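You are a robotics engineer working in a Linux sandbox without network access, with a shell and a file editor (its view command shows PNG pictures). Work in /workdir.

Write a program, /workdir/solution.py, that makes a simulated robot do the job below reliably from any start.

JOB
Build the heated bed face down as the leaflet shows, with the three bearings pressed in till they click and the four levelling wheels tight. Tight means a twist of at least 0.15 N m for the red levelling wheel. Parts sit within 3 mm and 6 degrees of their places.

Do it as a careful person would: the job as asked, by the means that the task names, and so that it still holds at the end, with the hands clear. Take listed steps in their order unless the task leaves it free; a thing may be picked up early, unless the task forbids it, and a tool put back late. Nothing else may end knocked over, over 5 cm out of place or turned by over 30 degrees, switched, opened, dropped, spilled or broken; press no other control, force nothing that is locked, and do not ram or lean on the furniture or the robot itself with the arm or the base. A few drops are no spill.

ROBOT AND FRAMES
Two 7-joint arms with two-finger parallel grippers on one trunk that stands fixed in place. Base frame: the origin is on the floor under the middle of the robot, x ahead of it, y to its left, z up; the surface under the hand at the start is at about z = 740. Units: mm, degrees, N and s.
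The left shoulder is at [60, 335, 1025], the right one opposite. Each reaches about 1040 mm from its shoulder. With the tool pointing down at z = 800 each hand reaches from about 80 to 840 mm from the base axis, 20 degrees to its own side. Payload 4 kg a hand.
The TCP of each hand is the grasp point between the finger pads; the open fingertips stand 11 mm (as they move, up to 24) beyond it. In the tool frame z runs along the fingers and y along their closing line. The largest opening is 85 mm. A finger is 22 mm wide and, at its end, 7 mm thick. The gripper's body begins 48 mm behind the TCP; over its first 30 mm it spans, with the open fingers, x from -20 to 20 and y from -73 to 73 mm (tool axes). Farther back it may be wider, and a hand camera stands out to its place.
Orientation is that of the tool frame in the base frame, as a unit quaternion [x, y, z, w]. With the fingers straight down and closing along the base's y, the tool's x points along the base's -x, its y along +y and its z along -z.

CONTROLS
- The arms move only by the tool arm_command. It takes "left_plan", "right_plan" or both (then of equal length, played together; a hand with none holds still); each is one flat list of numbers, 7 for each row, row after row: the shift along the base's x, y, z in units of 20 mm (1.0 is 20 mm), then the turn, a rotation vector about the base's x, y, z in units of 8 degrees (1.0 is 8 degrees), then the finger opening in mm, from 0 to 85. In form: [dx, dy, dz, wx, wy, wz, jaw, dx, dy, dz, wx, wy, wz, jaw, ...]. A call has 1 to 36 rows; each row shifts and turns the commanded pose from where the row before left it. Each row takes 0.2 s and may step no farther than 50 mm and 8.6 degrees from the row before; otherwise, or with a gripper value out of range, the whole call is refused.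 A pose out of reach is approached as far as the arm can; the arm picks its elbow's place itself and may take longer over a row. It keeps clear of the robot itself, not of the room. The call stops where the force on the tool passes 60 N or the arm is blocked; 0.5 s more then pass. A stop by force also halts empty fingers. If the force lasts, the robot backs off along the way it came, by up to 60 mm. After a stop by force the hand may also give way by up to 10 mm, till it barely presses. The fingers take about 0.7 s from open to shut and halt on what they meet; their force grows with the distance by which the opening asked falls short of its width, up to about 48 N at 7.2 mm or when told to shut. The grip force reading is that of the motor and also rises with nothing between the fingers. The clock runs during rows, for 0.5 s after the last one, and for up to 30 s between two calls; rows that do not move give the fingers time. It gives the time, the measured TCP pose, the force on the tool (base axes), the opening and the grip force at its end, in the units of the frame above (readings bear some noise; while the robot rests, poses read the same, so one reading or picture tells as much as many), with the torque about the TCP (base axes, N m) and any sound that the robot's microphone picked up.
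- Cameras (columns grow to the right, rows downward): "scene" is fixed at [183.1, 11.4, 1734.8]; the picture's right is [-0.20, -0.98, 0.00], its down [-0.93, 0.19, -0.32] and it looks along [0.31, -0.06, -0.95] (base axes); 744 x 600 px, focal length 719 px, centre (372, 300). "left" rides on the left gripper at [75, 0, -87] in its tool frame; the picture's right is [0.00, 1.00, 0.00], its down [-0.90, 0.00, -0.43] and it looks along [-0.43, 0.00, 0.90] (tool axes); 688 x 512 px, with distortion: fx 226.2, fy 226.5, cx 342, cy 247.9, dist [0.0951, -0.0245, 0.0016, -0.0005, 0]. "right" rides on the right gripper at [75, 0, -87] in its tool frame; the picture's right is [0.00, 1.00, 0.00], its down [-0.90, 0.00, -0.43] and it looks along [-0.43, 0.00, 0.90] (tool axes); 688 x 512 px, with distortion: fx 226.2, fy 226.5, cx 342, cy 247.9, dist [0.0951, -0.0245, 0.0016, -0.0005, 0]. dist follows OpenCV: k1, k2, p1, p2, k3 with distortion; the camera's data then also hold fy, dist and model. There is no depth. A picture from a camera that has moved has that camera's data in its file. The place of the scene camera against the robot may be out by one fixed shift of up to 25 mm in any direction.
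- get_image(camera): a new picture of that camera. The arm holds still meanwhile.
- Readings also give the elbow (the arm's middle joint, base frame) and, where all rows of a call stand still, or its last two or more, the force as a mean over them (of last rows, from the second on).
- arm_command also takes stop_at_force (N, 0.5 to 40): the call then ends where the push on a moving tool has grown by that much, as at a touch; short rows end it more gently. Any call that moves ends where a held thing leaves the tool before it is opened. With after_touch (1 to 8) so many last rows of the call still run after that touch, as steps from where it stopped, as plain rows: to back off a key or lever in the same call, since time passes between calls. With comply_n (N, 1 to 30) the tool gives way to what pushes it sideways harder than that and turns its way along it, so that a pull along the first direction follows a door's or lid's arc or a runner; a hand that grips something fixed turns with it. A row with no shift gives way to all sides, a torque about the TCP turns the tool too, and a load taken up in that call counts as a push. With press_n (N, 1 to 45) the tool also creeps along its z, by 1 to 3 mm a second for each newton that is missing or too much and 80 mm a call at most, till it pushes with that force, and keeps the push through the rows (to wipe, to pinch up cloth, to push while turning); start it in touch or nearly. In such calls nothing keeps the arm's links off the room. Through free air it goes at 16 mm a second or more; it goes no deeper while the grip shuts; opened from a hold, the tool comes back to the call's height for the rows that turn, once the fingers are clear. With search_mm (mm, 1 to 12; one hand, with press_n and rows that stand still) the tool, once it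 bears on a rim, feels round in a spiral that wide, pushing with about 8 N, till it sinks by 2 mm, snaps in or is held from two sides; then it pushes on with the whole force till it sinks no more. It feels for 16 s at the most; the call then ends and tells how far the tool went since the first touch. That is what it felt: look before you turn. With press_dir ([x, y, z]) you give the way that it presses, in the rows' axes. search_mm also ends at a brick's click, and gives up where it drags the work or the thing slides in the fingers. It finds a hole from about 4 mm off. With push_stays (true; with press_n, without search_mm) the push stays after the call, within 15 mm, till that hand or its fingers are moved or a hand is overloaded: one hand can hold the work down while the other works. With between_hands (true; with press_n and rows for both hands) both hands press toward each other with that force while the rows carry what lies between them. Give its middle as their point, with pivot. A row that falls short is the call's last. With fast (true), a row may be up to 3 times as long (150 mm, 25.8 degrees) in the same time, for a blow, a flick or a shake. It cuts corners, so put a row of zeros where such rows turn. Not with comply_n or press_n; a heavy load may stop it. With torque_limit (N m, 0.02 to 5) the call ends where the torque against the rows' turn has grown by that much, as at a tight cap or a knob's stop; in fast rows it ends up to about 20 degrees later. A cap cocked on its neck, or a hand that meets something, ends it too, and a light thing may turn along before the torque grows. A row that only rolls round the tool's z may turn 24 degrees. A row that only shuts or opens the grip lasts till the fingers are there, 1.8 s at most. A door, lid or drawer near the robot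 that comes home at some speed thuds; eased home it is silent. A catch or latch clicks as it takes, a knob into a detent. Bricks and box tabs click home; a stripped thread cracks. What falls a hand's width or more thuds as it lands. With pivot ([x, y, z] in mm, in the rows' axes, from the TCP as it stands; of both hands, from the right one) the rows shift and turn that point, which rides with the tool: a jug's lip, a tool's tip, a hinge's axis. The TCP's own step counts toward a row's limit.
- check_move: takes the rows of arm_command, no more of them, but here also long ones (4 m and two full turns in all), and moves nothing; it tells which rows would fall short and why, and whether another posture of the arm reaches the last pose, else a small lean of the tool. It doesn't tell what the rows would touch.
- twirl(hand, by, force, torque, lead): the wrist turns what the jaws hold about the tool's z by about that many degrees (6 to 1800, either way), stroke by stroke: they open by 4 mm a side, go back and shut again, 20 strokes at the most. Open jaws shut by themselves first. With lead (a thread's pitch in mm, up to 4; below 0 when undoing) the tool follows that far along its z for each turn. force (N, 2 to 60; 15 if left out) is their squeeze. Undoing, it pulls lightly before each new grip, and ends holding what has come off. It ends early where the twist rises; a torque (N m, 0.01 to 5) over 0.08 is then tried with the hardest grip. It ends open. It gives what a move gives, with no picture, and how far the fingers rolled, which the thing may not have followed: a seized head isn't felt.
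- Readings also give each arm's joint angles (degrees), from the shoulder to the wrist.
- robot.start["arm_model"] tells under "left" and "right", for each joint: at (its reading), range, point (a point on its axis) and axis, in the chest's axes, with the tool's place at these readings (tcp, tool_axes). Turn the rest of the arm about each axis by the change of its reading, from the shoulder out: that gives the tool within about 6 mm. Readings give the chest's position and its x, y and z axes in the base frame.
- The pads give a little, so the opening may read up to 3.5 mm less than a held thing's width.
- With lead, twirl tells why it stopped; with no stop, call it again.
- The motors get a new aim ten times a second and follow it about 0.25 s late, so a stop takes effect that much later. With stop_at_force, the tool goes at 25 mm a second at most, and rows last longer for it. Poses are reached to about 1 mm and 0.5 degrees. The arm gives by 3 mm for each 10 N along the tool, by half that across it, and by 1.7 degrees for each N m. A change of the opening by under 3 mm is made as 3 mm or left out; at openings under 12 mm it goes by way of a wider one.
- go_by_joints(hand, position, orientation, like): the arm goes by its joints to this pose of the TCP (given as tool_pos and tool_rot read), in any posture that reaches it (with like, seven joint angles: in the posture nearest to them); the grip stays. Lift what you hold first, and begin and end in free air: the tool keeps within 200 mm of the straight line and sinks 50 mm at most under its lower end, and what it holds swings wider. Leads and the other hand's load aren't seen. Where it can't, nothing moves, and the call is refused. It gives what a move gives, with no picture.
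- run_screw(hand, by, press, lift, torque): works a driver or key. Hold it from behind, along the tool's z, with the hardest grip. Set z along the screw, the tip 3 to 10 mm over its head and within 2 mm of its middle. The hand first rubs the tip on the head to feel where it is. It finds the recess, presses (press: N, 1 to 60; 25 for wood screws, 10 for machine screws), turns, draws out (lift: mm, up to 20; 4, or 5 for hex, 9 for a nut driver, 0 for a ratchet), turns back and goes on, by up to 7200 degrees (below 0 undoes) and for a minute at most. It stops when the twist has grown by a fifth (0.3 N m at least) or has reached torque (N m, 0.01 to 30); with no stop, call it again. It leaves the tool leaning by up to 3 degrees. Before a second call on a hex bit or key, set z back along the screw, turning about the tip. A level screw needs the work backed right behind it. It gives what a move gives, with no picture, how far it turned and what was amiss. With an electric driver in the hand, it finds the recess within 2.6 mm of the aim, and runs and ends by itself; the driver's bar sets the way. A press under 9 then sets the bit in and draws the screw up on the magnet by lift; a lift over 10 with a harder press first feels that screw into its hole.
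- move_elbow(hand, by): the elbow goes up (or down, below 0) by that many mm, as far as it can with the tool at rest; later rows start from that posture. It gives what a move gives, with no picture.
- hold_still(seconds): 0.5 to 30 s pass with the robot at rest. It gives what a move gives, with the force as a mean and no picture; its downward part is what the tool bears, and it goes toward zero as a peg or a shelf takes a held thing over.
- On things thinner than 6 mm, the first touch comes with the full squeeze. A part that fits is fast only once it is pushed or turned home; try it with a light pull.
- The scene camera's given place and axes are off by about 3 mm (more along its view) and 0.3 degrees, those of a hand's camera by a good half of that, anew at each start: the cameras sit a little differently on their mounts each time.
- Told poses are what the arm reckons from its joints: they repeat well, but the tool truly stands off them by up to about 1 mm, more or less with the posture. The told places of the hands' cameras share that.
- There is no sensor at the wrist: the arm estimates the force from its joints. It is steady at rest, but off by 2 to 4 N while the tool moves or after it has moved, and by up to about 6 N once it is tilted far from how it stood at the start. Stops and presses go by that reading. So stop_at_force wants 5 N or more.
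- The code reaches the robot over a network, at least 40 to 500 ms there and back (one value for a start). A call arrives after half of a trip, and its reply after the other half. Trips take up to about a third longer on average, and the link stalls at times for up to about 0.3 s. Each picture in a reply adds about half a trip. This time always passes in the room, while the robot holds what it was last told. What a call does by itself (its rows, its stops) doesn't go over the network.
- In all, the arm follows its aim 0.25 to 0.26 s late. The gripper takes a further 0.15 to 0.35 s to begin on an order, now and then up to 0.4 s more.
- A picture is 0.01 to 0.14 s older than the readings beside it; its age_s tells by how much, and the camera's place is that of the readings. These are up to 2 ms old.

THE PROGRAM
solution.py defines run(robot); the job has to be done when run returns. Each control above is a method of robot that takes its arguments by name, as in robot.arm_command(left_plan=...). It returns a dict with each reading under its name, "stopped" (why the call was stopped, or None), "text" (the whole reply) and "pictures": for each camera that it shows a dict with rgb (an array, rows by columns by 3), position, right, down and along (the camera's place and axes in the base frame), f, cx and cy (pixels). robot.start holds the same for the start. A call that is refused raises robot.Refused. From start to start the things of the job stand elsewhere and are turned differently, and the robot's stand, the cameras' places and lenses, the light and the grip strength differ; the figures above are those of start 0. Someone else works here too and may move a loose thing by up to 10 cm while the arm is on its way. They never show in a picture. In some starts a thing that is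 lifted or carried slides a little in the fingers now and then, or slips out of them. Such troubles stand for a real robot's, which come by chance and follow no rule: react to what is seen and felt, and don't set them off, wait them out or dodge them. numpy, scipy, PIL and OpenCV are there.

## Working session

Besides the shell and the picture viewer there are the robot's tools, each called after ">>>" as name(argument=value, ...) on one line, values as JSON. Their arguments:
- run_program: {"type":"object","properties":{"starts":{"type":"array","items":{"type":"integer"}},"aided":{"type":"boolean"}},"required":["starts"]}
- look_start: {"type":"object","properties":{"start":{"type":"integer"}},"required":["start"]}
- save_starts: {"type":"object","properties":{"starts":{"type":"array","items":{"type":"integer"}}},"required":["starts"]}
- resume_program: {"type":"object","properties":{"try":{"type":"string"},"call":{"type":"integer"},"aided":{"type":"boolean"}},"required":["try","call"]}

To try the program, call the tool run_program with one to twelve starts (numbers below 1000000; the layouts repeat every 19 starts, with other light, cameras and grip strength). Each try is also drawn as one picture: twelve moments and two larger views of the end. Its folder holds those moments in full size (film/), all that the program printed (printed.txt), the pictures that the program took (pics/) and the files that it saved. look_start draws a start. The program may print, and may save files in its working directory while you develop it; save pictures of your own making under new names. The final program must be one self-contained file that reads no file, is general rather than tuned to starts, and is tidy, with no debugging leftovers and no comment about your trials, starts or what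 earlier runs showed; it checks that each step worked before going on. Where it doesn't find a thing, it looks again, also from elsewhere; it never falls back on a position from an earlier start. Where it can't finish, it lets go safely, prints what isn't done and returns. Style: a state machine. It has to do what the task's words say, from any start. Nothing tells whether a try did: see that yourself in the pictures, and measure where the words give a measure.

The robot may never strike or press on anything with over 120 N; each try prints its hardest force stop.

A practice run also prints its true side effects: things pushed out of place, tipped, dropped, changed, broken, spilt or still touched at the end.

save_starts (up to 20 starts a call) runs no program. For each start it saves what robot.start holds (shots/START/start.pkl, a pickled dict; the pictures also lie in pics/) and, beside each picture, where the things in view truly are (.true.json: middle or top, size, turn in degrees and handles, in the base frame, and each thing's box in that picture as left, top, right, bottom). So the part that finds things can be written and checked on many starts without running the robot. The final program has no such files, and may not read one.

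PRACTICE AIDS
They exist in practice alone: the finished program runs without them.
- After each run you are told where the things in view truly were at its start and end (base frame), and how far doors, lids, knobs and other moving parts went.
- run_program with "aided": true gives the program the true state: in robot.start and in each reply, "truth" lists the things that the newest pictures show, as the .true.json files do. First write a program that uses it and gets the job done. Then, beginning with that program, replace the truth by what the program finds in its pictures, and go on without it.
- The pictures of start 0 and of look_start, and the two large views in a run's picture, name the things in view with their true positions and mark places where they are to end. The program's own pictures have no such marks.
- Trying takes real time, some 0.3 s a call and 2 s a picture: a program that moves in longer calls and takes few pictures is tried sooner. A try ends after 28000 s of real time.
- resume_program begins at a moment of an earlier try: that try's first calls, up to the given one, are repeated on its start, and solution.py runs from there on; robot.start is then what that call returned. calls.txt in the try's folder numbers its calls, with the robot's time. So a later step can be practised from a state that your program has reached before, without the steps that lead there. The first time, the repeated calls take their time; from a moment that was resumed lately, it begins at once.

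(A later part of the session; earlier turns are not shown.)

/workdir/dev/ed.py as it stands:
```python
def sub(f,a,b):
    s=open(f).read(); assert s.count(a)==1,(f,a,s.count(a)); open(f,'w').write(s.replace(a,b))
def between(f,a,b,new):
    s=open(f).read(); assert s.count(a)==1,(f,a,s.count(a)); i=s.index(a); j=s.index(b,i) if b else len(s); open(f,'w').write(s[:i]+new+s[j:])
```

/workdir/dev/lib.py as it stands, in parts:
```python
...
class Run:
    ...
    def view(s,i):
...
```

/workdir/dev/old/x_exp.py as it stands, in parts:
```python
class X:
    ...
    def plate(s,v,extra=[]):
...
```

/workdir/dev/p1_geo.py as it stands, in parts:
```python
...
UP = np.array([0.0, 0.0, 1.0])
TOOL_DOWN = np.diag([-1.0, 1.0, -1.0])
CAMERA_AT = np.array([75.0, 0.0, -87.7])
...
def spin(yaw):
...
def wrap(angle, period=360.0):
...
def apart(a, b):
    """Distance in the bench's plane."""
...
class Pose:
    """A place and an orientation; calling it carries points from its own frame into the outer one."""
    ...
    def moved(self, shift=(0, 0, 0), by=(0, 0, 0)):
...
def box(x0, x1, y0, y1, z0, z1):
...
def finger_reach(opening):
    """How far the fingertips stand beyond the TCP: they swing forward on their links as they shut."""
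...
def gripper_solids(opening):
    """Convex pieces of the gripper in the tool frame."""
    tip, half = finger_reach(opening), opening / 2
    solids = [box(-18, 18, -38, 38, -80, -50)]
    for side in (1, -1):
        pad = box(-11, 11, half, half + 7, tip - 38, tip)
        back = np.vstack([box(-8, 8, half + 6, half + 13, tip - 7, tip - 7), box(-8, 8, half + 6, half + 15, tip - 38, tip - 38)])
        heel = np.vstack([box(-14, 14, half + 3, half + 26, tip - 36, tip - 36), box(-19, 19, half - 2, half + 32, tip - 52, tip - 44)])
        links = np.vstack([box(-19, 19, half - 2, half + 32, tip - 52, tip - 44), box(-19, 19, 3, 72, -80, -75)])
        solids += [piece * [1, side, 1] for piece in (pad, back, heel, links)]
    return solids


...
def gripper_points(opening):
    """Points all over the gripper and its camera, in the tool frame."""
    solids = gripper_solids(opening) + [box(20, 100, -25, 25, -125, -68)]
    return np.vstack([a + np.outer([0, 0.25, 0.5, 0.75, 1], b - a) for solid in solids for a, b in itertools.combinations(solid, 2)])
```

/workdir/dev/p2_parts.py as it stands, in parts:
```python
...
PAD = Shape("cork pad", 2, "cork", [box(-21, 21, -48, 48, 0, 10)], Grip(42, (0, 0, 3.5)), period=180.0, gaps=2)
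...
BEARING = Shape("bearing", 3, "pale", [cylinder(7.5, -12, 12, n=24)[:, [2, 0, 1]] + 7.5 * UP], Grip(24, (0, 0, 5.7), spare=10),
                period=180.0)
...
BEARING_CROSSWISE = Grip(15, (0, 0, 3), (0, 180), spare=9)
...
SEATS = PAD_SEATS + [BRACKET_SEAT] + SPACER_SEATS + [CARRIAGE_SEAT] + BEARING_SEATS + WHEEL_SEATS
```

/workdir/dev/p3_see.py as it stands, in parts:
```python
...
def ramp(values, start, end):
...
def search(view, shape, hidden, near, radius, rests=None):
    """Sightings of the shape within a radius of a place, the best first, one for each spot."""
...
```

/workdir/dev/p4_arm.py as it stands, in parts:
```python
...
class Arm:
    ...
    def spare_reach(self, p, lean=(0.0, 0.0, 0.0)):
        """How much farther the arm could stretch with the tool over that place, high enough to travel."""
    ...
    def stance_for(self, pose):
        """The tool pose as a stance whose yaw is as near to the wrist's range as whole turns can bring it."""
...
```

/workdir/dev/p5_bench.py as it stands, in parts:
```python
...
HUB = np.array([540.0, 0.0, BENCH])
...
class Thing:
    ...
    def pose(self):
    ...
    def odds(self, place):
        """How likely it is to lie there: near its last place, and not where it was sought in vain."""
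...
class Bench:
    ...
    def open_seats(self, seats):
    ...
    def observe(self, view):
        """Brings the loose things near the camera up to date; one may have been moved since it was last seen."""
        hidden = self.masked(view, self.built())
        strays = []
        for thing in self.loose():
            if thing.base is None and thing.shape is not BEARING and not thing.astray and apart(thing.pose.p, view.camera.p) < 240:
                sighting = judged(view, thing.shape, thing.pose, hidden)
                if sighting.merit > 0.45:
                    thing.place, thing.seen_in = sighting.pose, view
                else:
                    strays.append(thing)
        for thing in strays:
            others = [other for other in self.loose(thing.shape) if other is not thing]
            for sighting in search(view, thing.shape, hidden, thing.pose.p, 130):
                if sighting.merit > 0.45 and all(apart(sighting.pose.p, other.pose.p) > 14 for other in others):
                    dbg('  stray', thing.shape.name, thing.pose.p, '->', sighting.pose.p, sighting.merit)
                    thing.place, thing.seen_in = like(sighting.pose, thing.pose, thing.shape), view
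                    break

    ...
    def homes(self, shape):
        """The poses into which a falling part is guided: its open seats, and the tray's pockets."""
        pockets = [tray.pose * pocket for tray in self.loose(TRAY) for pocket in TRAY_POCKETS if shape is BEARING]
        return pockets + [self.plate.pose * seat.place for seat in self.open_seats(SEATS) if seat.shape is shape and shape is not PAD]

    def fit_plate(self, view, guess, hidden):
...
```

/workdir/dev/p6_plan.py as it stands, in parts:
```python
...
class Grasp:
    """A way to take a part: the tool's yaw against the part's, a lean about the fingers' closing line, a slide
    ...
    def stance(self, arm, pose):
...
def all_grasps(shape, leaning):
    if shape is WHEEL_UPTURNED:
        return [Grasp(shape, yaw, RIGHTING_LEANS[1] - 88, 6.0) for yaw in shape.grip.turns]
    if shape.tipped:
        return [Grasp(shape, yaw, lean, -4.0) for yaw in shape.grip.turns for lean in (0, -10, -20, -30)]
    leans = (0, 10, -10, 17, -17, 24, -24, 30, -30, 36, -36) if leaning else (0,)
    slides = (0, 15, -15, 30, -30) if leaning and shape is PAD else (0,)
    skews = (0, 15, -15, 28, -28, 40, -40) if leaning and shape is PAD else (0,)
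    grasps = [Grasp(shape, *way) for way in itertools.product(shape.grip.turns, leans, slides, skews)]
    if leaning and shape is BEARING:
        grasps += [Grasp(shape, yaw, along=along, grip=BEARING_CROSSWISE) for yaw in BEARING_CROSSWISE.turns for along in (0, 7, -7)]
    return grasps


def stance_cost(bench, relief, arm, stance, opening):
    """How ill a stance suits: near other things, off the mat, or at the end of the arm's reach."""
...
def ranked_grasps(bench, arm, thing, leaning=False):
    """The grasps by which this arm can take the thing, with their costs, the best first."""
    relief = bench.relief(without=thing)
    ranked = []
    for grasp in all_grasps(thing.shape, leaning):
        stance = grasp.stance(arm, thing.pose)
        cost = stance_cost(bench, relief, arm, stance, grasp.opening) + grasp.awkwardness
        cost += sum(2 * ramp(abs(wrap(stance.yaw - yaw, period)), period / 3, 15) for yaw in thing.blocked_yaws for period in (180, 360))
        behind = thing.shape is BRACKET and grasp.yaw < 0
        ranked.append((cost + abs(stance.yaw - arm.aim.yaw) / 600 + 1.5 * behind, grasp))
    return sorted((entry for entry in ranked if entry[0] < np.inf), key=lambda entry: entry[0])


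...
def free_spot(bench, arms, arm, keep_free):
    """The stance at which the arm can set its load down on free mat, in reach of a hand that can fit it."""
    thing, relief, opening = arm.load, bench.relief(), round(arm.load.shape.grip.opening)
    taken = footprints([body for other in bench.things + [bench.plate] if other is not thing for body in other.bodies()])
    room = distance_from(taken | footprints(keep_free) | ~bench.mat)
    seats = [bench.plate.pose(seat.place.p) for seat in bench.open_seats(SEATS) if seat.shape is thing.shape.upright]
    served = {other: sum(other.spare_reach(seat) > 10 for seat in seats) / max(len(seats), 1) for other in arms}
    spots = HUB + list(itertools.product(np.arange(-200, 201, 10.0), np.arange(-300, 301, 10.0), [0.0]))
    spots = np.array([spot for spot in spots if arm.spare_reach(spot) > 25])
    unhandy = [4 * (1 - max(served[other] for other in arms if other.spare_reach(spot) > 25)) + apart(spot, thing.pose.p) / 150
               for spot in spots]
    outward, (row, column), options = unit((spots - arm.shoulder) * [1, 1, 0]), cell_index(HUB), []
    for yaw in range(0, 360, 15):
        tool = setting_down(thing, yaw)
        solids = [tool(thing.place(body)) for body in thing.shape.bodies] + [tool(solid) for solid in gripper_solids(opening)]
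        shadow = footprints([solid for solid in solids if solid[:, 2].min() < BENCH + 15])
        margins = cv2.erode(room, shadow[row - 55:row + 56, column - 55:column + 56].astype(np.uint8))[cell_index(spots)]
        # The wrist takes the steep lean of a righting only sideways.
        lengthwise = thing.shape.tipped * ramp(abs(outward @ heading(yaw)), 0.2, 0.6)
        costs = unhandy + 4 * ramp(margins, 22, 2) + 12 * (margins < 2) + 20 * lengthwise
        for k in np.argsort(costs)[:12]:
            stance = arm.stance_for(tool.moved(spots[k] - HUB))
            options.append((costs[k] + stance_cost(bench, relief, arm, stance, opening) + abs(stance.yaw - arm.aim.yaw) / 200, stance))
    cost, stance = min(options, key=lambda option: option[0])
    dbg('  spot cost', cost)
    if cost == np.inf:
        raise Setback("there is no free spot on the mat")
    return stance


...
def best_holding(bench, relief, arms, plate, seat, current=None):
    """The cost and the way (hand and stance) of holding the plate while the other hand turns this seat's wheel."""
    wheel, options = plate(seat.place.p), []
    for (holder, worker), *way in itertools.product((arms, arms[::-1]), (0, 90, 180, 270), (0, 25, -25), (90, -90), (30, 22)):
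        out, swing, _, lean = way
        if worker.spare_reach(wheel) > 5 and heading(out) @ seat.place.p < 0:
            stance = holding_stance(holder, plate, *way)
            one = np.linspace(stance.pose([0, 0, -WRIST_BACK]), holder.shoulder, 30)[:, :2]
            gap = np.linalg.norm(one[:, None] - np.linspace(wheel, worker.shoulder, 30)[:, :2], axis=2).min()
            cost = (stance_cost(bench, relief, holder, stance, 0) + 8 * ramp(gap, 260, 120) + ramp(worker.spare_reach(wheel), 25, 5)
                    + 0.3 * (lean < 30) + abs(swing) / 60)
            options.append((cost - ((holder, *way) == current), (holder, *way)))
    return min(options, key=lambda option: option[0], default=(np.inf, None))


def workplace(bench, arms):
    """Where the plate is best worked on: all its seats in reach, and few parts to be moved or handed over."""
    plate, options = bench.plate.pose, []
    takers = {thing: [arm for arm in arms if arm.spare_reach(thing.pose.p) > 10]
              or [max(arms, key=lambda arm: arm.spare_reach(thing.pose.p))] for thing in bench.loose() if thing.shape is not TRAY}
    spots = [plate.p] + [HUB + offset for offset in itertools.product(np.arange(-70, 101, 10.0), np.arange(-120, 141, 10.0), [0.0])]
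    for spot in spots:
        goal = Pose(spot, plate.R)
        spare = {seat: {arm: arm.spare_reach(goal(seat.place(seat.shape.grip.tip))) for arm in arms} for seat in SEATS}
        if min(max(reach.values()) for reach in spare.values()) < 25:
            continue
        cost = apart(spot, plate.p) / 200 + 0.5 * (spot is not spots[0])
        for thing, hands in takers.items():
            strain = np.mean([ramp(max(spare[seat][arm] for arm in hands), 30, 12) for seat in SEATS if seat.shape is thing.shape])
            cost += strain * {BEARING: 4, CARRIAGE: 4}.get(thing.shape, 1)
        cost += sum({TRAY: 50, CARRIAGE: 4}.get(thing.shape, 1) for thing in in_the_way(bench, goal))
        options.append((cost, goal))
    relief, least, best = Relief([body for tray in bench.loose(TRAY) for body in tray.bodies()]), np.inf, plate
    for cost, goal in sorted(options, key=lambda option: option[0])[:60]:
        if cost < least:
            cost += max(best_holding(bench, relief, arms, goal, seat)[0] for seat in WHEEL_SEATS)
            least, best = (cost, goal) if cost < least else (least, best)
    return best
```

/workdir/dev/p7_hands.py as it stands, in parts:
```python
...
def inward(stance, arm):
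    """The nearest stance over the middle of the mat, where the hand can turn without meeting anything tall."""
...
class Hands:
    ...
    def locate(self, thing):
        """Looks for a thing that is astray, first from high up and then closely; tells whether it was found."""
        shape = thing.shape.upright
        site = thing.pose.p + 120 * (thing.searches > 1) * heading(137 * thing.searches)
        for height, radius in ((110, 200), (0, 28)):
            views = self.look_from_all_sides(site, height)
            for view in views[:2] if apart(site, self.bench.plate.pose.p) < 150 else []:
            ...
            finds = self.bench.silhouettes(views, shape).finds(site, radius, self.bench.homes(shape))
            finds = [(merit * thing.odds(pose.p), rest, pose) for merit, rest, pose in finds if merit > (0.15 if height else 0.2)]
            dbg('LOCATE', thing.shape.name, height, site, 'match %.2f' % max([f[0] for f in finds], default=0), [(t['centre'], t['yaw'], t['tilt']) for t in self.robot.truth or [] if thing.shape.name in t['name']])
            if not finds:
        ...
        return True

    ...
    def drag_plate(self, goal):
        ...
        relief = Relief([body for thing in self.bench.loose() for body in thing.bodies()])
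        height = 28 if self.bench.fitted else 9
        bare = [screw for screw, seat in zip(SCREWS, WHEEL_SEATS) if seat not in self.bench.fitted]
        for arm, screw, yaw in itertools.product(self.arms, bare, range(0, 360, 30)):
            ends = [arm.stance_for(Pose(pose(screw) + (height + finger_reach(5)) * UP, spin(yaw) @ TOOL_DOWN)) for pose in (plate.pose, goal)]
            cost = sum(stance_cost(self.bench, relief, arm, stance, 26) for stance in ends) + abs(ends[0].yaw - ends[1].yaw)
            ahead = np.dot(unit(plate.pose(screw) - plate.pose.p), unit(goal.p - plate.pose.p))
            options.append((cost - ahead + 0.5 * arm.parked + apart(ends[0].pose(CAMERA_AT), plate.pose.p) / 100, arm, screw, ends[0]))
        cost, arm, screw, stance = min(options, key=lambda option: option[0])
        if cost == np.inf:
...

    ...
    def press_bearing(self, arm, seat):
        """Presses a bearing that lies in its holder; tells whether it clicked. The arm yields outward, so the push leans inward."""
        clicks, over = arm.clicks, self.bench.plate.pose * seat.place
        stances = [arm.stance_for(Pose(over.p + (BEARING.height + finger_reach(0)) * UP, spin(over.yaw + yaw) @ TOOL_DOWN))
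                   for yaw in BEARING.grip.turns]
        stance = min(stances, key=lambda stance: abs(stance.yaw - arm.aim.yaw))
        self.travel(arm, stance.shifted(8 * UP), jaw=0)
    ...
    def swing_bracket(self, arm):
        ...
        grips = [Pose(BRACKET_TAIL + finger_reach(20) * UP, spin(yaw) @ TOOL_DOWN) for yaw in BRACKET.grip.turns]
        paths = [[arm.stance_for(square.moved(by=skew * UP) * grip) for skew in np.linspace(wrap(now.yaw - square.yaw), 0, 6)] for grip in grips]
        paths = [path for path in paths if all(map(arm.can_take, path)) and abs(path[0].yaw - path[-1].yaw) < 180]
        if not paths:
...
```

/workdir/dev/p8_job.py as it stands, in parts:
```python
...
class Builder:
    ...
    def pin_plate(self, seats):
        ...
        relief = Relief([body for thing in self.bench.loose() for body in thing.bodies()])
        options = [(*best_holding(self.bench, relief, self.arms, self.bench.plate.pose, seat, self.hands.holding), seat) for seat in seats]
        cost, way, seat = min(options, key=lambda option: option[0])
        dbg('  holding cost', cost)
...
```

```bash
cd /workdir/dev && python3 - <<'E'
from ed import *
sub('p1_geo.py','''        heel = np.vstack([box(-14, 14, half + 3, half + 26, tip - 36, tip - 36), box(-19, 19, half - 2, half + 32, tip - 52, tip - 44)])
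        links = np.vstack([box(-19, 19, half - 2, half + 32, tip - 52, tip - 44), box(-19, 19, 3, 72, -80, -75)])
''','''        knuckle = box(-19, 19, half - 2, half + 32, tip - 52, tip - 44)
        heel = np.vstack([box(-14, 14, half + 3, half + 26, tip - 36, tip - 36), knuckle])
        links = np.vstack([knuckle, box(-19, 19, 3, 72, -80, -75)])
''')
sub('p1_geo.py','''    return np.vstack([a + np.outer([0, 0.25, 0.5, 0.75, 1], b - a) for solid in solids for a, b in itertools.combinations(solid, 2)])''',
'''    return np.vstack([np.linspace(a, b, 5) for solid in solids for a, b in itertools.combinations(solid, 2)])''')
sub('p5_bench.py','''            if thing.base is None and thing.shape is not BEARING and not thing.astray and apart(thing.pose.p, view.camera.p) < 240:
''','''            known = thing.base is None and thing.shape is not BEARING and not thing.astray
            if known and apart(thing.pose.p, view.camera.p) < 240:
''')
sub('p5_bench.py','''        return pockets + [self.plate.pose * seat.place for seat in self.open_seats(SEATS) if seat.shape is shape and shape is not PAD]
''','''        seats = [seat for seat in self.open_seats(SEATS) if seat.shape is shape and shape is not PAD]
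        return pockets + [self.plate.pose * seat.place for seat in seats]
''')
sub('p6_plan.py','''        grasps += [Grasp(shape, yaw, along=along, grip=BEARING_CROSSWISE) for yaw in BEARING_CROSSWISE.turns for along in (0, 7, -7)]
''','''        grasps += [Grasp(shape, yaw, along=along, grip=BEARING_CROSSWISE)
                   for yaw in BEARING_CROSSWISE.turns for along in (0, 7, -7)]
''')
sub('p6_plan.py','''        cost += sum(2 * ramp(abs(wrap(stance.yaw - yaw, period)), period / 3, 15) for yaw in thing.blocked_yaws for period in (180, 360))
''','''        cost += sum(2 * ramp(abs(wrap(stance.yaw - yaw, period)), period / 3, 15)
                    for yaw in thing.blocked_yaws for period in (180, 360))
''')
sub('p6_plan.py','''            options.append((costs[k] + stance_cost(bench, relief, arm, stance, opening) + abs(stance.yaw - arm.aim.yaw) / 200, stance))
''','''            cost = costs[k] + stance_cost(bench, relief, arm, stance, opening) + abs(stance.yaw - arm.aim.yaw) / 200
            options.append((cost, stance))
''')
sub('p6_plan.py','''            cost = (stance_cost(bench, relief, holder, stance, 0) + 8 * ramp(gap, 260, 120) + ramp(worker.spare_reach(wheel), 25, 5)
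                    + 0.3 * (lean < 30) + abs(swing) / 60)
''','''            cost = (stance_cost(bench, relief, holder, stance, 0) + 8 * ramp(gap, 260, 120)
                    + ramp(worker.spare_reach(wheel), 25, 5) + 0.3 * (lean < 30) + abs(swing) / 60)
''')
sub('p6_plan.py','''    spots = [plate.p] + [HUB + offset for offset in itertools.product(np.arange(-70, 101, 10.0), np.arange(-120, 141, 10.0), [0.0])]
''','''    spots = [plate.p] + [HUB + offset for offset in itertools.product(range(-70, 101, 10), range(-120, 141, 10), [0])]
''')
sub('p6_plan.py','''            strain = np.mean([ramp(max(spare[seat][arm] for arm in hands), 30, 12) for seat in SEATS if seat.shape is thing.shape])
''','''            seats = [seat for seat in SEATS if seat.shape is thing.shape]
            strain = np.mean([ramp(max(spare[seat][arm] for arm in hands), 30, 12) for seat in seats])
''')
sub('p7_hands.py','''            finds = [(merit * thing.odds(pose.p), rest, pose) for merit, rest, pose in finds if merit > (0.15 if height else 0.2)]
''','''            finds = [(merit * thing.odds(pose.p), rest, pose) for merit, rest, pose in finds if merit > least]
''')
sub('p7_hands.py','for height, radius in ((110, 200), (0, 28)):','for height, radius, least in ((110, 200, 0.15), (0, 28, 0.2)):')
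sub('p7_hands.py','''            ends = [arm.stance_for(Pose(pose(screw) + (height + finger_reach(5)) * UP, spin(yaw) @ TOOL_DOWN)) for pose in (plate.pose, goal)]
''','''            ends = [arm.stance_for(Pose(pose(screw) + height * UP, spin(yaw) @ TOOL_DOWN)) for pose in (plate.pose, goal)]
''')
sub('p7_hands.py','height = 28 if self.bench.fitted else 9','height = (28 if self.bench.fitted else 9) + finger_reach(5)')
sub('p7_hands.py','''            options.append((cost - ahead + 0.5 * arm.parked + apart(ends[0].pose(CAMERA_AT), plate.pose.p) / 100, arm, screw, ends[0]))
''','''            cost += 0.5 * arm.parked + apart(ends[0].pose(CAMERA_AT), plate.pose.p) / 100 - ahead
            options.append((cost, arm, screw, ends[0]))
''')
sub('p7_hands.py','''        """Presses a bearing that lies in its holder; tells whether it clicked. The arm yields outward, so the push leans inward."""
''','''        """Presses a bearing that lies in its holder; tells whether it clicked.

        The arm yields outward under load, so the push leans inward.
        """
''')
sub('p7_hands.py','''        paths = [[arm.stance_for(square.moved(by=skew * UP) * grip) for skew in np.linspace(wrap(now.yaw - square.yaw), 0, 6)] for grip in grips]
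''','''        skews = np.linspace(wrap(now.yaw - square.yaw), 0, 6)
        paths = [[arm.stance_for(square.moved(by=skew * UP) * grip) for skew in skews] for grip in grips]
''')
sub('p8_job.py','''        options = [(*best_holding(self.bench, relief, self.arms, self.bench.plate.pose, seat, self.hands.holding), seat) for seat in seats]
''','''        plate = self.bench.plate.pose
        options = [(*best_holding(self.bench, relief, self.arms, plate, seat, self.hands.holding), seat) for seat in seats]
''')
E
bash mk.sh final && python3 lint.py && bash mk.sh
```

```text
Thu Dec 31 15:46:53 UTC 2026
attrs never read set()
undefined set()
lines 2104 longest 132 0
['import functools', 'import itertools', 'import cv2', 'import numpy as np', 'from scipy import fft, ndimage', 'from scipy.optimize import least_squares', 'from scipy.spatial.transform import Rotation']
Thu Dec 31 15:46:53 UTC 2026
```

>>> run_program(starts=[108,110,111,112,113,114,115,116])

```text
start 108: the program ran to its end; ended at 1132 s after 694 calls; force stops 0; side effects: none; picture: runs/027_start108/film.png
truly, at the start (base frame, mm): heated bed plate middle [652.0, 42.0, 759.0], turned -86.0 degrees; cork pad middle [713.0, -148.0, 745.0], turned 98.0 degrees; cork pad middle [748.0, -263.0, 745.0], turned -85.0 degrees; cable bracket middle [479.0, 312.0, 748.0], turned -174.0 degrees; short spacer middle [469.0, -257.0, 747.0], turned 89.0 degrees; long spacer middle [527.0, 308.0, 749.0], turned -29.0 degrees; long spacer middle [539.0, 174.0, 749.0], turned 17.0 degrees; long spacer middle [530.0, -8.0, 749.0], turned 9.0 degrees; bed carriage middle [717.0, 299.0, 751.0], turned -11.0 degrees; red levelling wheel middle [604.0, -168.0, 747.0], turned 40.0 degrees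; red levelling wheel middle [443.0, 162.0, 747.0], turned 54.0 degrees; red levelling wheel middle [481.0, -91.0, 747.0], turned 29.0 degrees; red levelling wheel middle [777.0, -6.0, 747.0], turned -153.0 degrees; linear bearing middle [586.0, 350.0, 752.0], turned -93.0 degrees; linear bearing middle [583.0, 300.0, 752.0], turned -93.0 degrees; linear bearing middle [580.0, 250.0, 752.0], turned -93.0 degrees
truly, at the end (base frame, mm): heated bed plate middle [543.0, 4.0, 759.0], turned -108.0 degrees; cork pad middle [552.0, 33.0, 748.0], turned -108.0 degrees; cork pad middle [534.0, -24.0, 748.0], turned 72.0 degrees; cable bracket middle [637.0, 39.0, 749.0], turned -107.0 degrees; short spacer middle [622.0, 44.0, 754.0], turned -158.0 degrees; long spacer middle [583.0, -74.0, 752.0], turned 75.0 degrees; long spacer middle [465.0, -35.0, 752.0], turned 104.0 degrees; long spacer middle [504.0, 83.0, 752.0], turned 140.0 degrees; bed carriage middle [543.0, 4.0, 772.0], turned -108.0 degrees; red levelling wheel middle [465.0, -36.0, 772.0], turned -111.0 degrees; red levelling wheel middle [503.0, 82.0, 772.0], turned -45.0 degrees; red levelling wheel middle [621.0, 44.0, 772.0], turned -74.0 degrees; red levelling wheel middle [583.0, -74.0, 772.0], turned 96.0 degrees; linear bearing middle [574.0, 18.0, 775.0], turned 72.0 degrees; linear bearing middle [560.0, -26.0, 775.0], turned 73.0 degrees; linear bearing middle [518.0, 12.0, 775.0], turned 72.0 degrees
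Setback: the long spacer is not between the fingers
The heated bed is built.

start 110: the program ran to its end; ended at 1068 s after 630 calls; force stops 0; side effects: none; picture: runs/027_start110/film.png
truly, at the start (base frame, mm): heated bed plate middle [666.0, 110.0, 759.0], turned 88.0 degrees; cork pad middle [704.0, -40.0, 745.0], turned -79.0 degrees; cork pad middle [700.0, -266.0, 745.0], turned -151.0 degrees; cable bracket middle [438.0, -10.0, 748.0], turned -168.0 degrees; short spacer middle [382.0, 195.0, 747.0], turned 76.0 degrees; long spacer middle [468.0, 75.0, 749.0], turned 127.0 degrees; long spacer middle [626.0, -87.0, 749.0], turned 35.0 degrees; long spacer middle [380.0, -74.0, 749.0], turned -156.0 degrees; bed carriage middle [603.0, 308.0, 751.0], turned -104.0 degrees; red levelling wheel middle [702.0, -131.0, 747.0], turned -92.0 degrees; red levelling wheel middle [399.0, -198.0, 747.0], turned -32.0 degrees; red levelling wheel middle [513.0, -6.0, 747.0], turned -139.0 degrees; red levelling wheel middle [539.0, -177.0, 747.0], turned -136.0 degrees; linear bearing middle [477.0, 296.0, 752.0], turned -90.0 degrees; linear bearing middle [477.0, 246.0, 752.0], turned -90.0 degrees; linear bearing middle [477.0, 196.0, 752.0], turned -90.0 degrees
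truly, at the end (base frame, mm): heated bed plate middle [589.0, 64.0, 759.0], turned 81.0 degrees; cork pad middle [584.0, 35.0, 748.0], turned -99.0 degrees; cork pad middle [593.0, 93.0, 748.0], turned 81.0 degrees; cable bracket middle [502.0, 16.0, 749.0], turned 81.0 degrees; short spacer middle [517.0, 13.0, 754.0], turned 66.0 degrees; long spacer middle [640.0, -6.0, 752.0], turned 14.0 degrees; long spacer middle [537.0, 135.0, 752.0], turned 149.0 degrees; bed carriage middle [589.0, 64.0, 772.0], turned 81.0 degrees; red levelling wheel middle [640.0, -7.0, 772.0], turned -150.0 degrees; red levelling wheel middle [518.0, 13.0, 772.0], turned -73.0 degrees; red levelling wheel middle [660.0, 115.0, 773.0], turned 86.0 degrees; red levelling wheel middle [537.0, 135.0, 772.0], turned -8.0 degrees; linear bearing middle [567.0, 91.0, 775.0], turned -99.0 degrees; linear bearing middle [560.0, 45.0, 775.0], turned 81.0 degrees; linear bearing middle [615.0, 60.0, 775.0], turned -99.0 degrees; lane divider middle [500.0, -418.0, 773.0], turned -90.0 degrees
The heated bed is built.

start 111: the program ran to its end; ended at 1281 s after 704 calls; force stops 0; side effects: none; picture: runs/027_start111/film.png
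truly, at the start (base frame, mm): heated bed plate middle [621.0, -6.0, 759.0], turned -88.0 degrees; cork pad middle [470.0, -7.0, 745.0], turned -103.0 degrees; cork pad middle [751.0, -238.0, 745.0], turned -158.0 degrees; cable bracket middle [450.0, 252.0, 748.0], turned -142.0 degrees; short spacer middle [604.0, -175.0, 747.0], turned 82.0 degrees; long spacer middle [773.0, 26.0, 749.0], turned -52.0 degrees; long spacer middle [461.0, 156.0, 749.0], turned 151.0 degrees; long spacer middle [671.0, -155.0, 749.0], turned -144.0 degrees; bed carriage middle [680.0, 183.0, 751.0], turned -18.0 degrees; red levelling wheel middle [460.0, -182.0, 747.0], turned 81.0 degrees; red levelling wheel middle [520.0, -296.0, 747.0], turned -50.0 degrees; red levelling wheel middle [437.0, -251.0, 747.0], turned 123.0 degrees; red levelling wheel middle [644.0, -244.0, 747.0], turned 0.0 degrees; linear bearing middle [547.0, 256.0, 752.0], turned -94.0 degrees; linear bearing middle [543.0, 206.0, 752.0], turned -94.0 degrees; linear bearing middle [540.0, 156.0, 752.0], turned -94.0 degrees
truly, at the end (base frame, mm): heated bed plate middle [548.0, -4.0, 759.0], turned -82.0 degrees; cork pad middle [544.0, 26.0, 748.0], turned 98.0 degrees; cork pad middle [551.0, -34.0, 748.0], turned -82.0 degrees; cable bracket middle [617.0, 69.0, 749.0], turned -80.0 degrees; short spacer middle [601.0, 67.0, 754.0], turned -142.0 degrees; long spacer middle [478.0, 49.0, 752.0], turned 107.0 degrees; long spacer middle [495.0, -74.0, 752.0], turned -142.0 degrees; long spacer middle [619.0, -57.0, 752.0], turned -151.0 degrees; bed carriage middle [548.0, -4.0, 772.0], turned -82.0 degrees; red levelling wheel middle [601.0, 66.0, 772.0], turned -93.0 degrees; red levelling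 wheel middle [618.0, -57.0, 772.0], turned -6.0 degrees; red levelling wheel middle [478.0, 49.0, 772.0], turned 42.0 degrees; red levelling wheel middle [495.0, -74.0, 773.0], turned -94.0 degrees; linear bearing middle [576.0, -23.0, 775.0], turned -82.0 degrees; linear bearing middle [570.0, 22.0, 775.0], turned 98.0 degrees; linear bearing middle [522.0, -8.0, 775.0], turned 98.0 degrees
Setback: the short spacer is not between the fingers
Setback: the short spacer does not sit well in the fingers
The heated bed is built.

start 112: the program ran to its end; ended at 1095 s after 683 calls; force stops 0; side effects: none; picture: runs/027_start112/film.png
truly, at the start (base frame, mm): heated bed plate middle [578.0, 25.0, 759.0], turned -93.0 degrees; cork pad middle [647.0, -116.0, 745.0], turned -116.0 degrees; cork pad middle [733.0, -287.0, 745.0], turned -78.0 degrees; cable bracket middle [421.0, -144.0, 748.0], turned -178.0 degrees; short spacer middle [377.0, 190.0, 747.0], turned -126.0 degrees; long spacer middle [430.0, 26.0, 749.0], turned 133.0 degrees; long spacer middle [425.0, 249.0, 749.0], turned 2.0 degrees; long spacer middle [396.0, -12.0, 749.0], turned -100.0 degrees; bed carriage middle [677.0, 240.0, 751.0], turned -70.0 degrees; red levelling wheel middle [524.0, -277.0, 747.0], turned 155.0 degrees; red levelling wheel middle [634.0, -203.0, 747.0], turned -87.0 degrees; red levelling wheel middle [532.0, -175.0, 747.0], turned -48.0 degrees; red levelling wheel middle [735.0, -18.0, 747.0], turned -117.0 degrees; linear bearing middle [478.0, 298.0, 752.0], turned -67.0 degrees; linear bearing middle [498.0, 252.0, 752.0], turned -67.0 degrees; linear bearing middle [518.0, 206.0, 752.0], turned -67.0 degrees
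truly, at the end (base frame, mm): heated bed plate middle [548.0, 16.0, 759.0], turned -99.0 degrees; cork pad middle [552.0, 45.0, 748.0], turned 81.0 degrees; cork pad middle [544.0, -13.0, 748.0], turned 81.0 degrees; cable bracket middle [635.0, 66.0, 749.0], turned -99.0 degrees; short spacer middle [619.0, 68.0, 754.0], turned 45.0 degrees; long spacer middle [477.0, -36.0, 752.0], turned -72.0 degrees; long spacer middle [496.0, 87.0, 752.0], turned -81.0 degrees; long spacer middle [600.0, -55.0, 752.0], turned 26.0 degrees; bed carriage middle [548.0, 16.0, 772.0], turned -99.0 degrees; red levelling wheel middle [496.0, 87.0, 772.0], turned -17.0 degrees; red levelling wheel middle [600.0, -54.0, 772.0], turned -142.0 degrees; red levelling wheel middle [478.0, -36.0, 773.0], turned 171.0 degrees; red levelling wheel middle [619.0, 69.0, 772.0], turned -162.0 degrees; linear bearing middle [577.0, 35.0, 775.0], turned -99.0 degrees; linear bearing middle [570.0, -10.0, 775.0], turned 81.0 degrees; linear bearing middle [523.0, 20.0, 775.0], turned 81.0 degrees
truly, parts that move: electric cross screwdriver shaft turns from 0 (shut) to 360 (open) degrees: 0 at the start, 0 to 0 on the way, 0 at the end
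The heated bed is built.

start 113: the program ran to its end; ended at 1051 s after 681 calls; force stops 0; side effects: none; picture: runs/027_start113/film.png
truly, at the start (base frame, mm): heated bed plate middle [678.0, 45.0, 759.0], turned -85.0 degrees; cork pad middle [632.0, -134.0, 745.0], turned -109.0 degrees; cork pad middle [795.0, -230.0, 745.0], turned 139.0 degrees; cable bracket middle [431.0, -211.0, 748.0], turned -149.0 degrees; short spacer middle [643.0, 157.0, 747.0], turned 78.0 degrees; long spacer middle [472.0, -286.0, 749.0], turned -55.0 degrees; long spacer middle [496.0, -72.0, 749.0], turned -56.0 degrees; long spacer middle [535.0, 237.0, 749.0], turned 4.0 degrees; bed carriage middle [697.0, 311.0, 751.0], turned -24.0 degrees; red levelling wheel middle [540.0, -199.0, 747.0], turned 78.0 degrees; red levelling wheel middle [657.0, -252.0, 747.0], turned -48.0 degrees; red levelling wheel middle [555.0, -47.0, 747.0], turned 99.0 degrees; red levelling wheel middle [480.0, 63.0, 747.0], turned 83.0 degrees; linear bearing middle [483.0, 246.0, 752.0], turned -107.0 degrees; linear bearing middle [468.0, 198.0, 752.0], turned -107.0 degrees; linear bearing middle [453.0, 151.0, 752.0], turned -107.0 degrees
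truly, at the end (base frame, mm): heated bed plate middle [590.0, 44.0, 759.0], turned -96.0 degrees; cork pad middle [593.0, 74.0, 748.0], turned 84.0 degrees; cork pad middle [586.0, 13.0, 748.0], turned 84.0 degrees; cable bracket middle [674.0, 98.0, 749.0], turned -94.0 degrees; short spacer middle [659.0, 98.0, 754.0], turned -153.0 degrees; long spacer middle [645.0, -25.0, 752.0], turned -1.0 degrees; long spacer middle [521.0, -11.0, 752.0], turned 26.0 degrees; long spacer middle [534.0, 112.0, 752.0], turned -47.0 degrees; bed carriage middle [590.0, 43.0, 772.0], turned -96.0 degrees; red levelling wheel middle [645.0, -24.0, 772.0], turned 28.0 degrees; red levelling wheel middle [522.0, -12.0, 773.0], turned -94.0 degrees; red levelling wheel middle [658.0, 99.0, 772.0], turned -34.0 degrees; red levelling wheel middle [535.0, 112.0, 772.0], turned 124.0 degrees; linear bearing middle [618.0, 64.0, 775.0], turned 84.0 degrees; linear bearing middle [613.0, 18.0, 775.0], turned 84.0 degrees; linear bearing middle [564.0, 46.0, 775.0], turned -96.0 degrees
The heated bed is built.

start 114: the program ran to its end; ended at 1149 s after 720 calls; force stops 0; side effects: none; picture: runs/027_start114/film.png
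truly, at the start (base frame, mm): heated bed plate middle [632.0, 15.0, 759.0], turned -112.0 degrees; cork pad middle [570.0, -242.0, 745.0], turned 49.0 degrees; cork pad middle [805.0, -268.0, 745.0], turned 143.0 degrees; cable bracket middle [499.0, -70.0, 748.0], turned 171.0 degrees; short spacer middle [453.0, -9.0, 747.0], turned -177.0 degrees; long spacer middle [664.0, -142.0, 749.0], turned -121.0 degrees; long spacer middle [364.0, -247.0, 749.0], turned 2.0 degrees; long spacer middle [612.0, -109.0, 749.0], turned 61.0 degrees; bed carriage middle [606.0, 207.0, 751.0], turned 88.0 degrees; red levelling wheel middle [409.0, -84.0, 747.0], turned 78.0 degrees; red levelling wheel middle [475.0, -330.0, 747.0], turned 110.0 degrees; red levelling wheel middle [683.0, -407.0, 747.0], turned -4.0 degrees; red levelling wheel middle [425.0, -190.0, 747.0], turned 56.0 degrees; linear bearing middle [477.0, 226.0, 752.0], turned -98.0 degrees; linear bearing middle [470.0, 177.0, 752.0], turned -98.0 degrees; linear bearing middle [463.0, 127.0, 752.0], turned -98.0 degrees
truly, at the end (base frame, mm): heated bed plate middle [550.0, 7.0, 759.0], turned -124.0 degrees; cork pad middle [566.0, 32.0, 748.0], turned 57.0 degrees; cork pad middle [534.0, -17.0, 748.0], turned 57.0 degrees; cable bracket middle [650.0, 16.0, 749.0], turned -124.0 degrees; short spacer middle [637.0, 24.0, 754.0], turned -46.0 degrees; long spacer middle [464.0, -10.0, 752.0], turned -35.0 degrees; long spacer middle [567.0, -79.0, 752.0], turned 103.0 degrees; bed carriage middle [550.0, 7.0, 772.0], turned -123.0 degrees; red levelling wheel middle [567.0, -79.0, 772.0], turned 161.0 degrees; red levelling wheel middle [533.0, 93.0, 772.0], turned -97.0 degrees; red levelling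 wheel middle [464.0, -10.0, 772.0], turned 129.0 degrees; red levelling wheel middle [636.0, 24.0, 772.0], turned -138.0 degrees; linear bearing middle [584.0, 12.0, 775.0], turned 57.0 degrees; linear bearing middle [559.0, -27.0, 775.0], turned 56.0 degrees; linear bearing middle [528.0, 21.0, 775.0], turned -123.0 degrees; cross screwdriver middle [604.0, 417.0, 841.0], turned 0.0 degrees
Setback: the carriage slipped out of the fingers
The heated bed is built.

start 115: the program ran to its end; ended at 1146 s after 643 calls; force stops 0; side effects: none; picture: runs/027_start115/film.png
truly, at the start (base frame, mm): heated bed plate middle [677.0, -22.0, 759.0], turned 54.0 degrees; cork pad middle [724.0, -208.0, 745.0], turned 155.0 degrees; cork pad middle [746.0, -339.0, 745.0], turned 29.0 degrees; cable bracket middle [487.0, -166.0, 748.0], turned 131.0 degrees; short spacer middle [435.0, -24.0, 747.0], turned 160.0 degrees; long spacer middle [415.0, -192.0, 749.0], turned 78.0 degrees; long spacer middle [437.0, 88.0, 749.0], turned -162.0 degrees; long spacer middle [579.0, -203.0, 749.0], turned -68.0 degrees; bed carriage middle [687.0, 195.0, 751.0], turned -170.0 degrees; red levelling wheel middle [517.0, -79.0, 747.0], turned 31.0 degrees; red levelling wheel middle [526.0, -265.0, 747.0], turned -141.0 degrees; red levelling wheel middle [453.0, -327.0, 747.0], turned -85.0 degrees; red levelling wheel middle [419.0, 37.0, 747.0], turned 2.0 degrees; linear bearing middle [465.0, 242.0, 752.0], turned -82.0 degrees; linear bearing middle [472.0, 192.0, 752.0], turned -82.0 degrees; linear bearing middle [479.0, 143.0, 752.0], turned -82.0 degrees
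truly, at the end (base frame, mm): heated bed plate middle [564.0, -69.0, 759.0], turned 55.0 degrees; cork pad middle [547.0, -93.0, 748.0], turned 56.0 degrees; cork pad middle [582.0, -46.0, 748.0], turned 56.0 degrees; cable bracket middle [464.0, -76.0, 749.0], turned 57.0 degrees; short spacer middle [478.0, -84.0, 754.0], turned 5.0 degrees; long spacer middle [548.0, 17.0, 752.0], turned -2.0 degrees; long spacer middle [650.0, -54.0, 752.0], turned 13.0 degrees; long spacer middle [580.0, -155.0, 752.0], turned 64.0 degrees; bed carriage middle [564.0, -70.0, 772.0], turned 55.0 degrees; red levelling wheel middle [478.0, -85.0, 772.0], turned -138.0 degrees; red levelling wheel middle [580.0, -156.0, 772.0], turned 149.0 degrees; red levelling wheel middle [650.0, -54.0, 773.0], turned 47.0 degrees; red levelling wheel middle [548.0, 17.0, 772.0], turned -104.0 degrees; linear bearing middle [556.0, -36.0, 775.0], turned -125.0 degrees; linear bearing middle [530.0, -74.0, 775.0], turned -125.0 degrees; linear bearing middle [586.0, -85.0, 775.0], turned 55.0 degrees
The heated bed is built.

start 116: the program ran to its end; ended at 1251 s after 688 calls; force stops 0; side effects: none; picture: runs/027_start116/film.png
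truly, at the start (base frame, mm): heated bed plate middle [640.0, -73.0, 759.0], turned -95.0 degrees; cork pad middle [669.0, -238.0, 745.0], turned -146.0 degrees; cork pad middle [794.0, -324.0, 745.0], turned -87.0 degrees; cable bracket middle [436.0, 69.0, 748.0], turned -49.0 degrees; short spacer middle [775.0, -32.0, 747.0], turned -82.0 degrees; long spacer middle [612.0, -360.0, 749.0], turned 97.0 degrees; long spacer middle [418.0, -126.0, 749.0], turned -110.0 degrees; long spacer middle [419.0, -285.0, 749.0], turned -144.0 degrees; bed carriage middle [689.0, 126.0, 751.0], turned -28.0 degrees; red levelling wheel middle [556.0, -250.0, 747.0], turned -47.0 degrees; red levelling wheel middle [726.0, -400.0, 747.0], turned 18.0 degrees; red levelling wheel middle [509.0, -163.0, 747.0], turned -152.0 degrees; red levelling wheel middle [485.0, -16.0, 747.0], turned 83.0 degrees; linear bearing middle [538.0, 152.0, 752.0], turned -97.0 degrees; linear bearing middle [532.0, 102.0, 752.0], turned -97.0 degrees; linear bearing middle [525.0, 53.0, 752.0], turned -97.0 degrees
truly, at the end (base frame, mm): heated bed plate middle [561.0, -88.0, 759.0], turned -116.0 degrees; cork pad middle [573.0, -61.0, 748.0], turned -116.0 degrees; cork pad middle [549.0, -114.0, 748.0], turned 64.0 degrees; cable bracket middle [659.0, -66.0, 749.0], turned -115.0 degrees; short spacer middle [645.0, -59.0, 754.0], turned -126.0 degrees; long spacer middle [590.0, -171.0, 752.0], turned 116.0 degrees; long spacer middle [479.0, -117.0, 752.0], turned -93.0 degrees; long spacer middle [533.0, -5.0, 752.0], turned 128.0 degrees; bed carriage middle [561.0, -88.0, 772.0], turned -116.0 degrees; red levelling wheel middle [590.0, -170.0, 772.0], turned -123.0 degrees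; red levelling wheel middle [644.0, -59.0, 772.0], turned 25.0 degrees; red levelling wheel middle [478.0, -117.0, 773.0], turned 43.0 degrees; red levelling wheel middle [532.0, -5.0, 772.0], turned -163.0 degrees; linear bearing middle [574.0, -120.0, 775.0], turned -116.0 degrees; linear bearing middle [594.0, -78.0, 775.0], turned 64.0 degrees; linear bearing middle [537.0, -76.0, 775.0], turned 64.0 degrees
Setback: the cork pad is not between the fingers
The heated bed is built.
```

```bash
cd /workdir/runs && for s in 108 111 114 116; do echo "--- $s"; grep -B7 -A1 SETBACK 027_start$s/dbg.txt | cut -c1-190; done; grep -h MOUNT 027_*/dbg.txt | cut -c1-70,90-200 | awk '{print $NF}' | sort | head -3; python3 - <<'E'
import glob,re
for f in sorted(glob.glob('027_*/dbg.txt')):
    out=[];cur=None
    for l in open(f):
        if l.startswith('FIT'):
            cur=[] if 'bearing' in l else None
            if cur is not None: out.append(cur)
        elif cur is not None and l.startswith('  probe'): cur.append(re.search(r'left (\S+)',l).group(1)[:-1])
        elif cur is not None and l.startswith('  clicked'): cur.append('ok' if 'True' in l else 'NO')
    print(f[:12],' | '.join(' '.join(c) for c in out), [l.split()[1:] for l in open(f) if l.startswith('  pulled')])
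E
```

```text
--- 108
STOCK [] [('bearing tray', [580.0, 297.0]), ('bearing', [577.0, 247.0]), ('bearing', [580.0, 297.0]), ('bearing', [583.0, 347.0]), ('carriage', [714.0, 296.0]), ('cork pad', [714.0, -147.0])
== make_room call 11 t=17.5
ROOM [650.21  41.52 740.  ] [530.  30. 740.] ['long spacer']
PICK long spacer right [526.79  -5.6  740.  ] lean [ 0. -0.  0.] grasp 0 0 0 0
  #13 look right
  found long spacer [528.72  -7.93 740.  ] shift [ 1.93 -2.33  0.  ] yaw -0.0
  width 7.2
SETBACK the long spacer is not between the fingers
== recover call 17 t=36.5
--- 111
  plate [549.85  -0.76 739.86] moved [ 0.01 -0.02 -0.14] yaw -80.25 -0.05 sup 1.00 155 [0.07 0.05 0.28 0.08]
  check [0.22 0.36 0.  ] skew 0.0 sup 0.68 match 0.74
== stack_spacers call 166 t=329.2
PICK short spacer right [ 604.59 -174.32  740.  ] lean [ 0. -0.  0.] grasp 330 0 0 0
  #168 look right
  found short spacer [ 604.58 -174.67  740.  ] shift [-0.01 -0.35 -0.  ] yaw -0.0
  width 8.5
SETBACK the short spacer is not between the fingers
== recover call 172 t=339.7
--
== retrieve call 189 t=364.5
== stack_spacers call 189 t=364.5
PICK short spacer right [ 699.62 -201.78  740.  ] lean [ 0.  0. -0.] grasp 240 0 0 0
  #191 look right
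  found short spacer [ 699.56 -201.66  740.  ] shift [-0.07  0.12 -0.  ] yaw -27.0
  #195 look right
  grip w 13.5 held [ 0.73  0.2  28.  ] [ 0.66  0.4  28.  ] turn [0. 0. 0.] sup 0.33
SETBACK the short spacer does not sit well in the fingers
== recover call 196 t=376.8
--- 114
== lower_carriage call 223 t=365.5
PICK carriage left [603.53 205.52 740.  ] lean [-0. -0.  0.] grasp -90 0 0 0
  #226 look left
  found carriage [605.81 206.87 740.  ] shift [2.29 1.35 0.  ] yaw 88.0
  #230 look left
  grip w 28.1 held [ 0.73  0.1  29.36] [ 1.03 -0.04 29.36] turn [-0.    0.    0.04] sup 0.60
  #231 t=383.2 arm_command {} l [606.7, 207.4, 822.5] F [-2.8, -1.5, 0.1] T [0.19, -0.4, -0.08] w 19.9 | stopped in row 3 (left hand): the held thing left the tool; the commanded pose is now
SETBACK the carriage slipped out of the fingers
== recover call 232 t=384.3
--- 116
  plate [561.2  -86.22 740.06] moved [ 0.21 -0.14  0.06] yaw -111.92 0.04 sup 1.00 380 [0.04 0.04 0.1  0.04]
  check [ 0.67 -0.65  0.  ] skew 0.1 sup 0.73 match 0.99
== lay_pads call 97 t=213.5
PICK cork pad right [ 791.67 -324.59  740.  ] lean [-0.  0.  0.] grasp 90 10 15 0
  #99 look right
  found cork pad [ 793.89 -323.96  740.  ] shift [ 2.21  0.63 -0.  ] yaw 93.5
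  width 33.6
SETBACK the cork pad is not between the fingers
== recover call 103 t=228.6
0.9869167030091583
0.993106419646704
0.9942957437472576
027_start108 0.6 ok | 0.7 ok | 0.4 ok [['0.01', '-0.11', 'False'], ['0.63', '0.43', 'False'], ['-0.11', '0.01', 'False'], ['0.12', '0.04', 'False'], ['0.43', '0.43', 'False'], ['0.05', '-0.01', 'False'], ['0.52', '0.44', 'False'], ['-0.01', '0.02', 'False'], ['0.2', '0.0', 'False'], ['0.5', '0.65', 'False']]
027_start110 -0.2 ok | -0.2 ok | 0.3 ok [['-0.2', '-0.05', 'False'], ['0.16', '0.0', 'False'], ['0.39', '0.32', 'False'], ['-0.07', '0.0', 'False'], ['0.45', '0.36', 'False'], ['0.05', '-0.02', 'False'], ['0.38', '0.34', 'False'], ['-0.03', '-0.04', 'False'], ['0.39', '0.44', 'False']]
027_start111 0.6 ok | 0.3 ok | 0.4 ok [['0.04', '0.03', 'False'], ['0.23', '-0.24', 'False'], ['0.67', '0.4', 'False'], ['0.14', '0.04', 'False'], ['0.39', '0.22', 'False'], ['0.36', '0.25', 'False'], ['0.43', '0.31', 'False'], ['-0.09', '0.08', 'False'], ['0.44', '0.52', 'False'], ['-0.05', '-0.01', 'False'], ['0.44', '0.58', 'False']]
027_start112 -0.0 ok | 0.1 ok | 1.4 1.2 ok [['0.13', '0.04', 'False'], ['0.59', '0.57', 'False'], ['0.42', '0.4', 'False'], ['0.51', '0.51', 'False'], ['0.44', '0.44', 'False'], ['0.01', '-0.02', 'False'], ['0.05', '-0.01', 'False'], ['0.28', '0.05', 'False'], ['0.42', '0.33', 'False']]
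027_start113 2.1 0.6 ok | 0.2 ok | 1.3 ok [['-0.01', '-0.11', 'False'], ['0.46', '0.62', 'False'], ['0.14', '0.01', 'False'], ['0.38', '0.26', 'False'], ['0.46', '0.36', 'False'], ['0.13', '0.02', 'False'], ['-0.02', '-0.01', 'False'], ['0.48', '0.49', 'False'], ['-0.05', '-0.01', 'False'], ['-0.07', '0.09', 'False'], ['0.44', '0.47', 'False']]
027_start114 -0.3 ok | 0.6 ok | 1.0 ok [['0.04', '0.03', 'False'], ['0.15', '0.0', 'False'], ['0.44', '0.29', 'False'], ['-0.16', '0.02', 'False'], ['0.56', '0.42', 'False'], ['-0.15', '-0.02', 'False'], ['0.42', '0.48', 'False'], ['0.03', '-0.08', 'False'], ['-0.13', '-0.11', 'False'], ['-0.04', '-0.01', 'False'], ['0.59', '0.55', 'False']]
027_start115 -0.7 ok | 0.6 ok | -0.0 ok [['0.51', '0.46', 'False'], ['-0.14', '-0.03', 'False'], ['-0.23', '-0.15', 'False'], ['0.37', '0.38', 'False'], ['0.02', '0.03', 'False'], ['-0.03', '0.02', 'False'], ['0.44', '0.49', 'False'], ['-0.03', '-0.05', 'False'], ['-0.07', '0.05', 'False'], ['0.04', '-0.02', 'False'], ['0.51', '0.53', 'False']]
027_start116 -0.3 ok | 1.1 ok | 0.2 ok [['0.44', '0.7', 'False'], ['-0.21', '0.01', 'False'], ['-0.08', '0.0', 'False'], ['0.18', '0.02', 'False'], ['0.65', '0.64', 'False'], ['0.16', '-0.08', 'False'], ['0.48', '0.45', 'False'], ['0.03', '-0.01', 'False'], ['0.41', '0.33', 'False']]
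```

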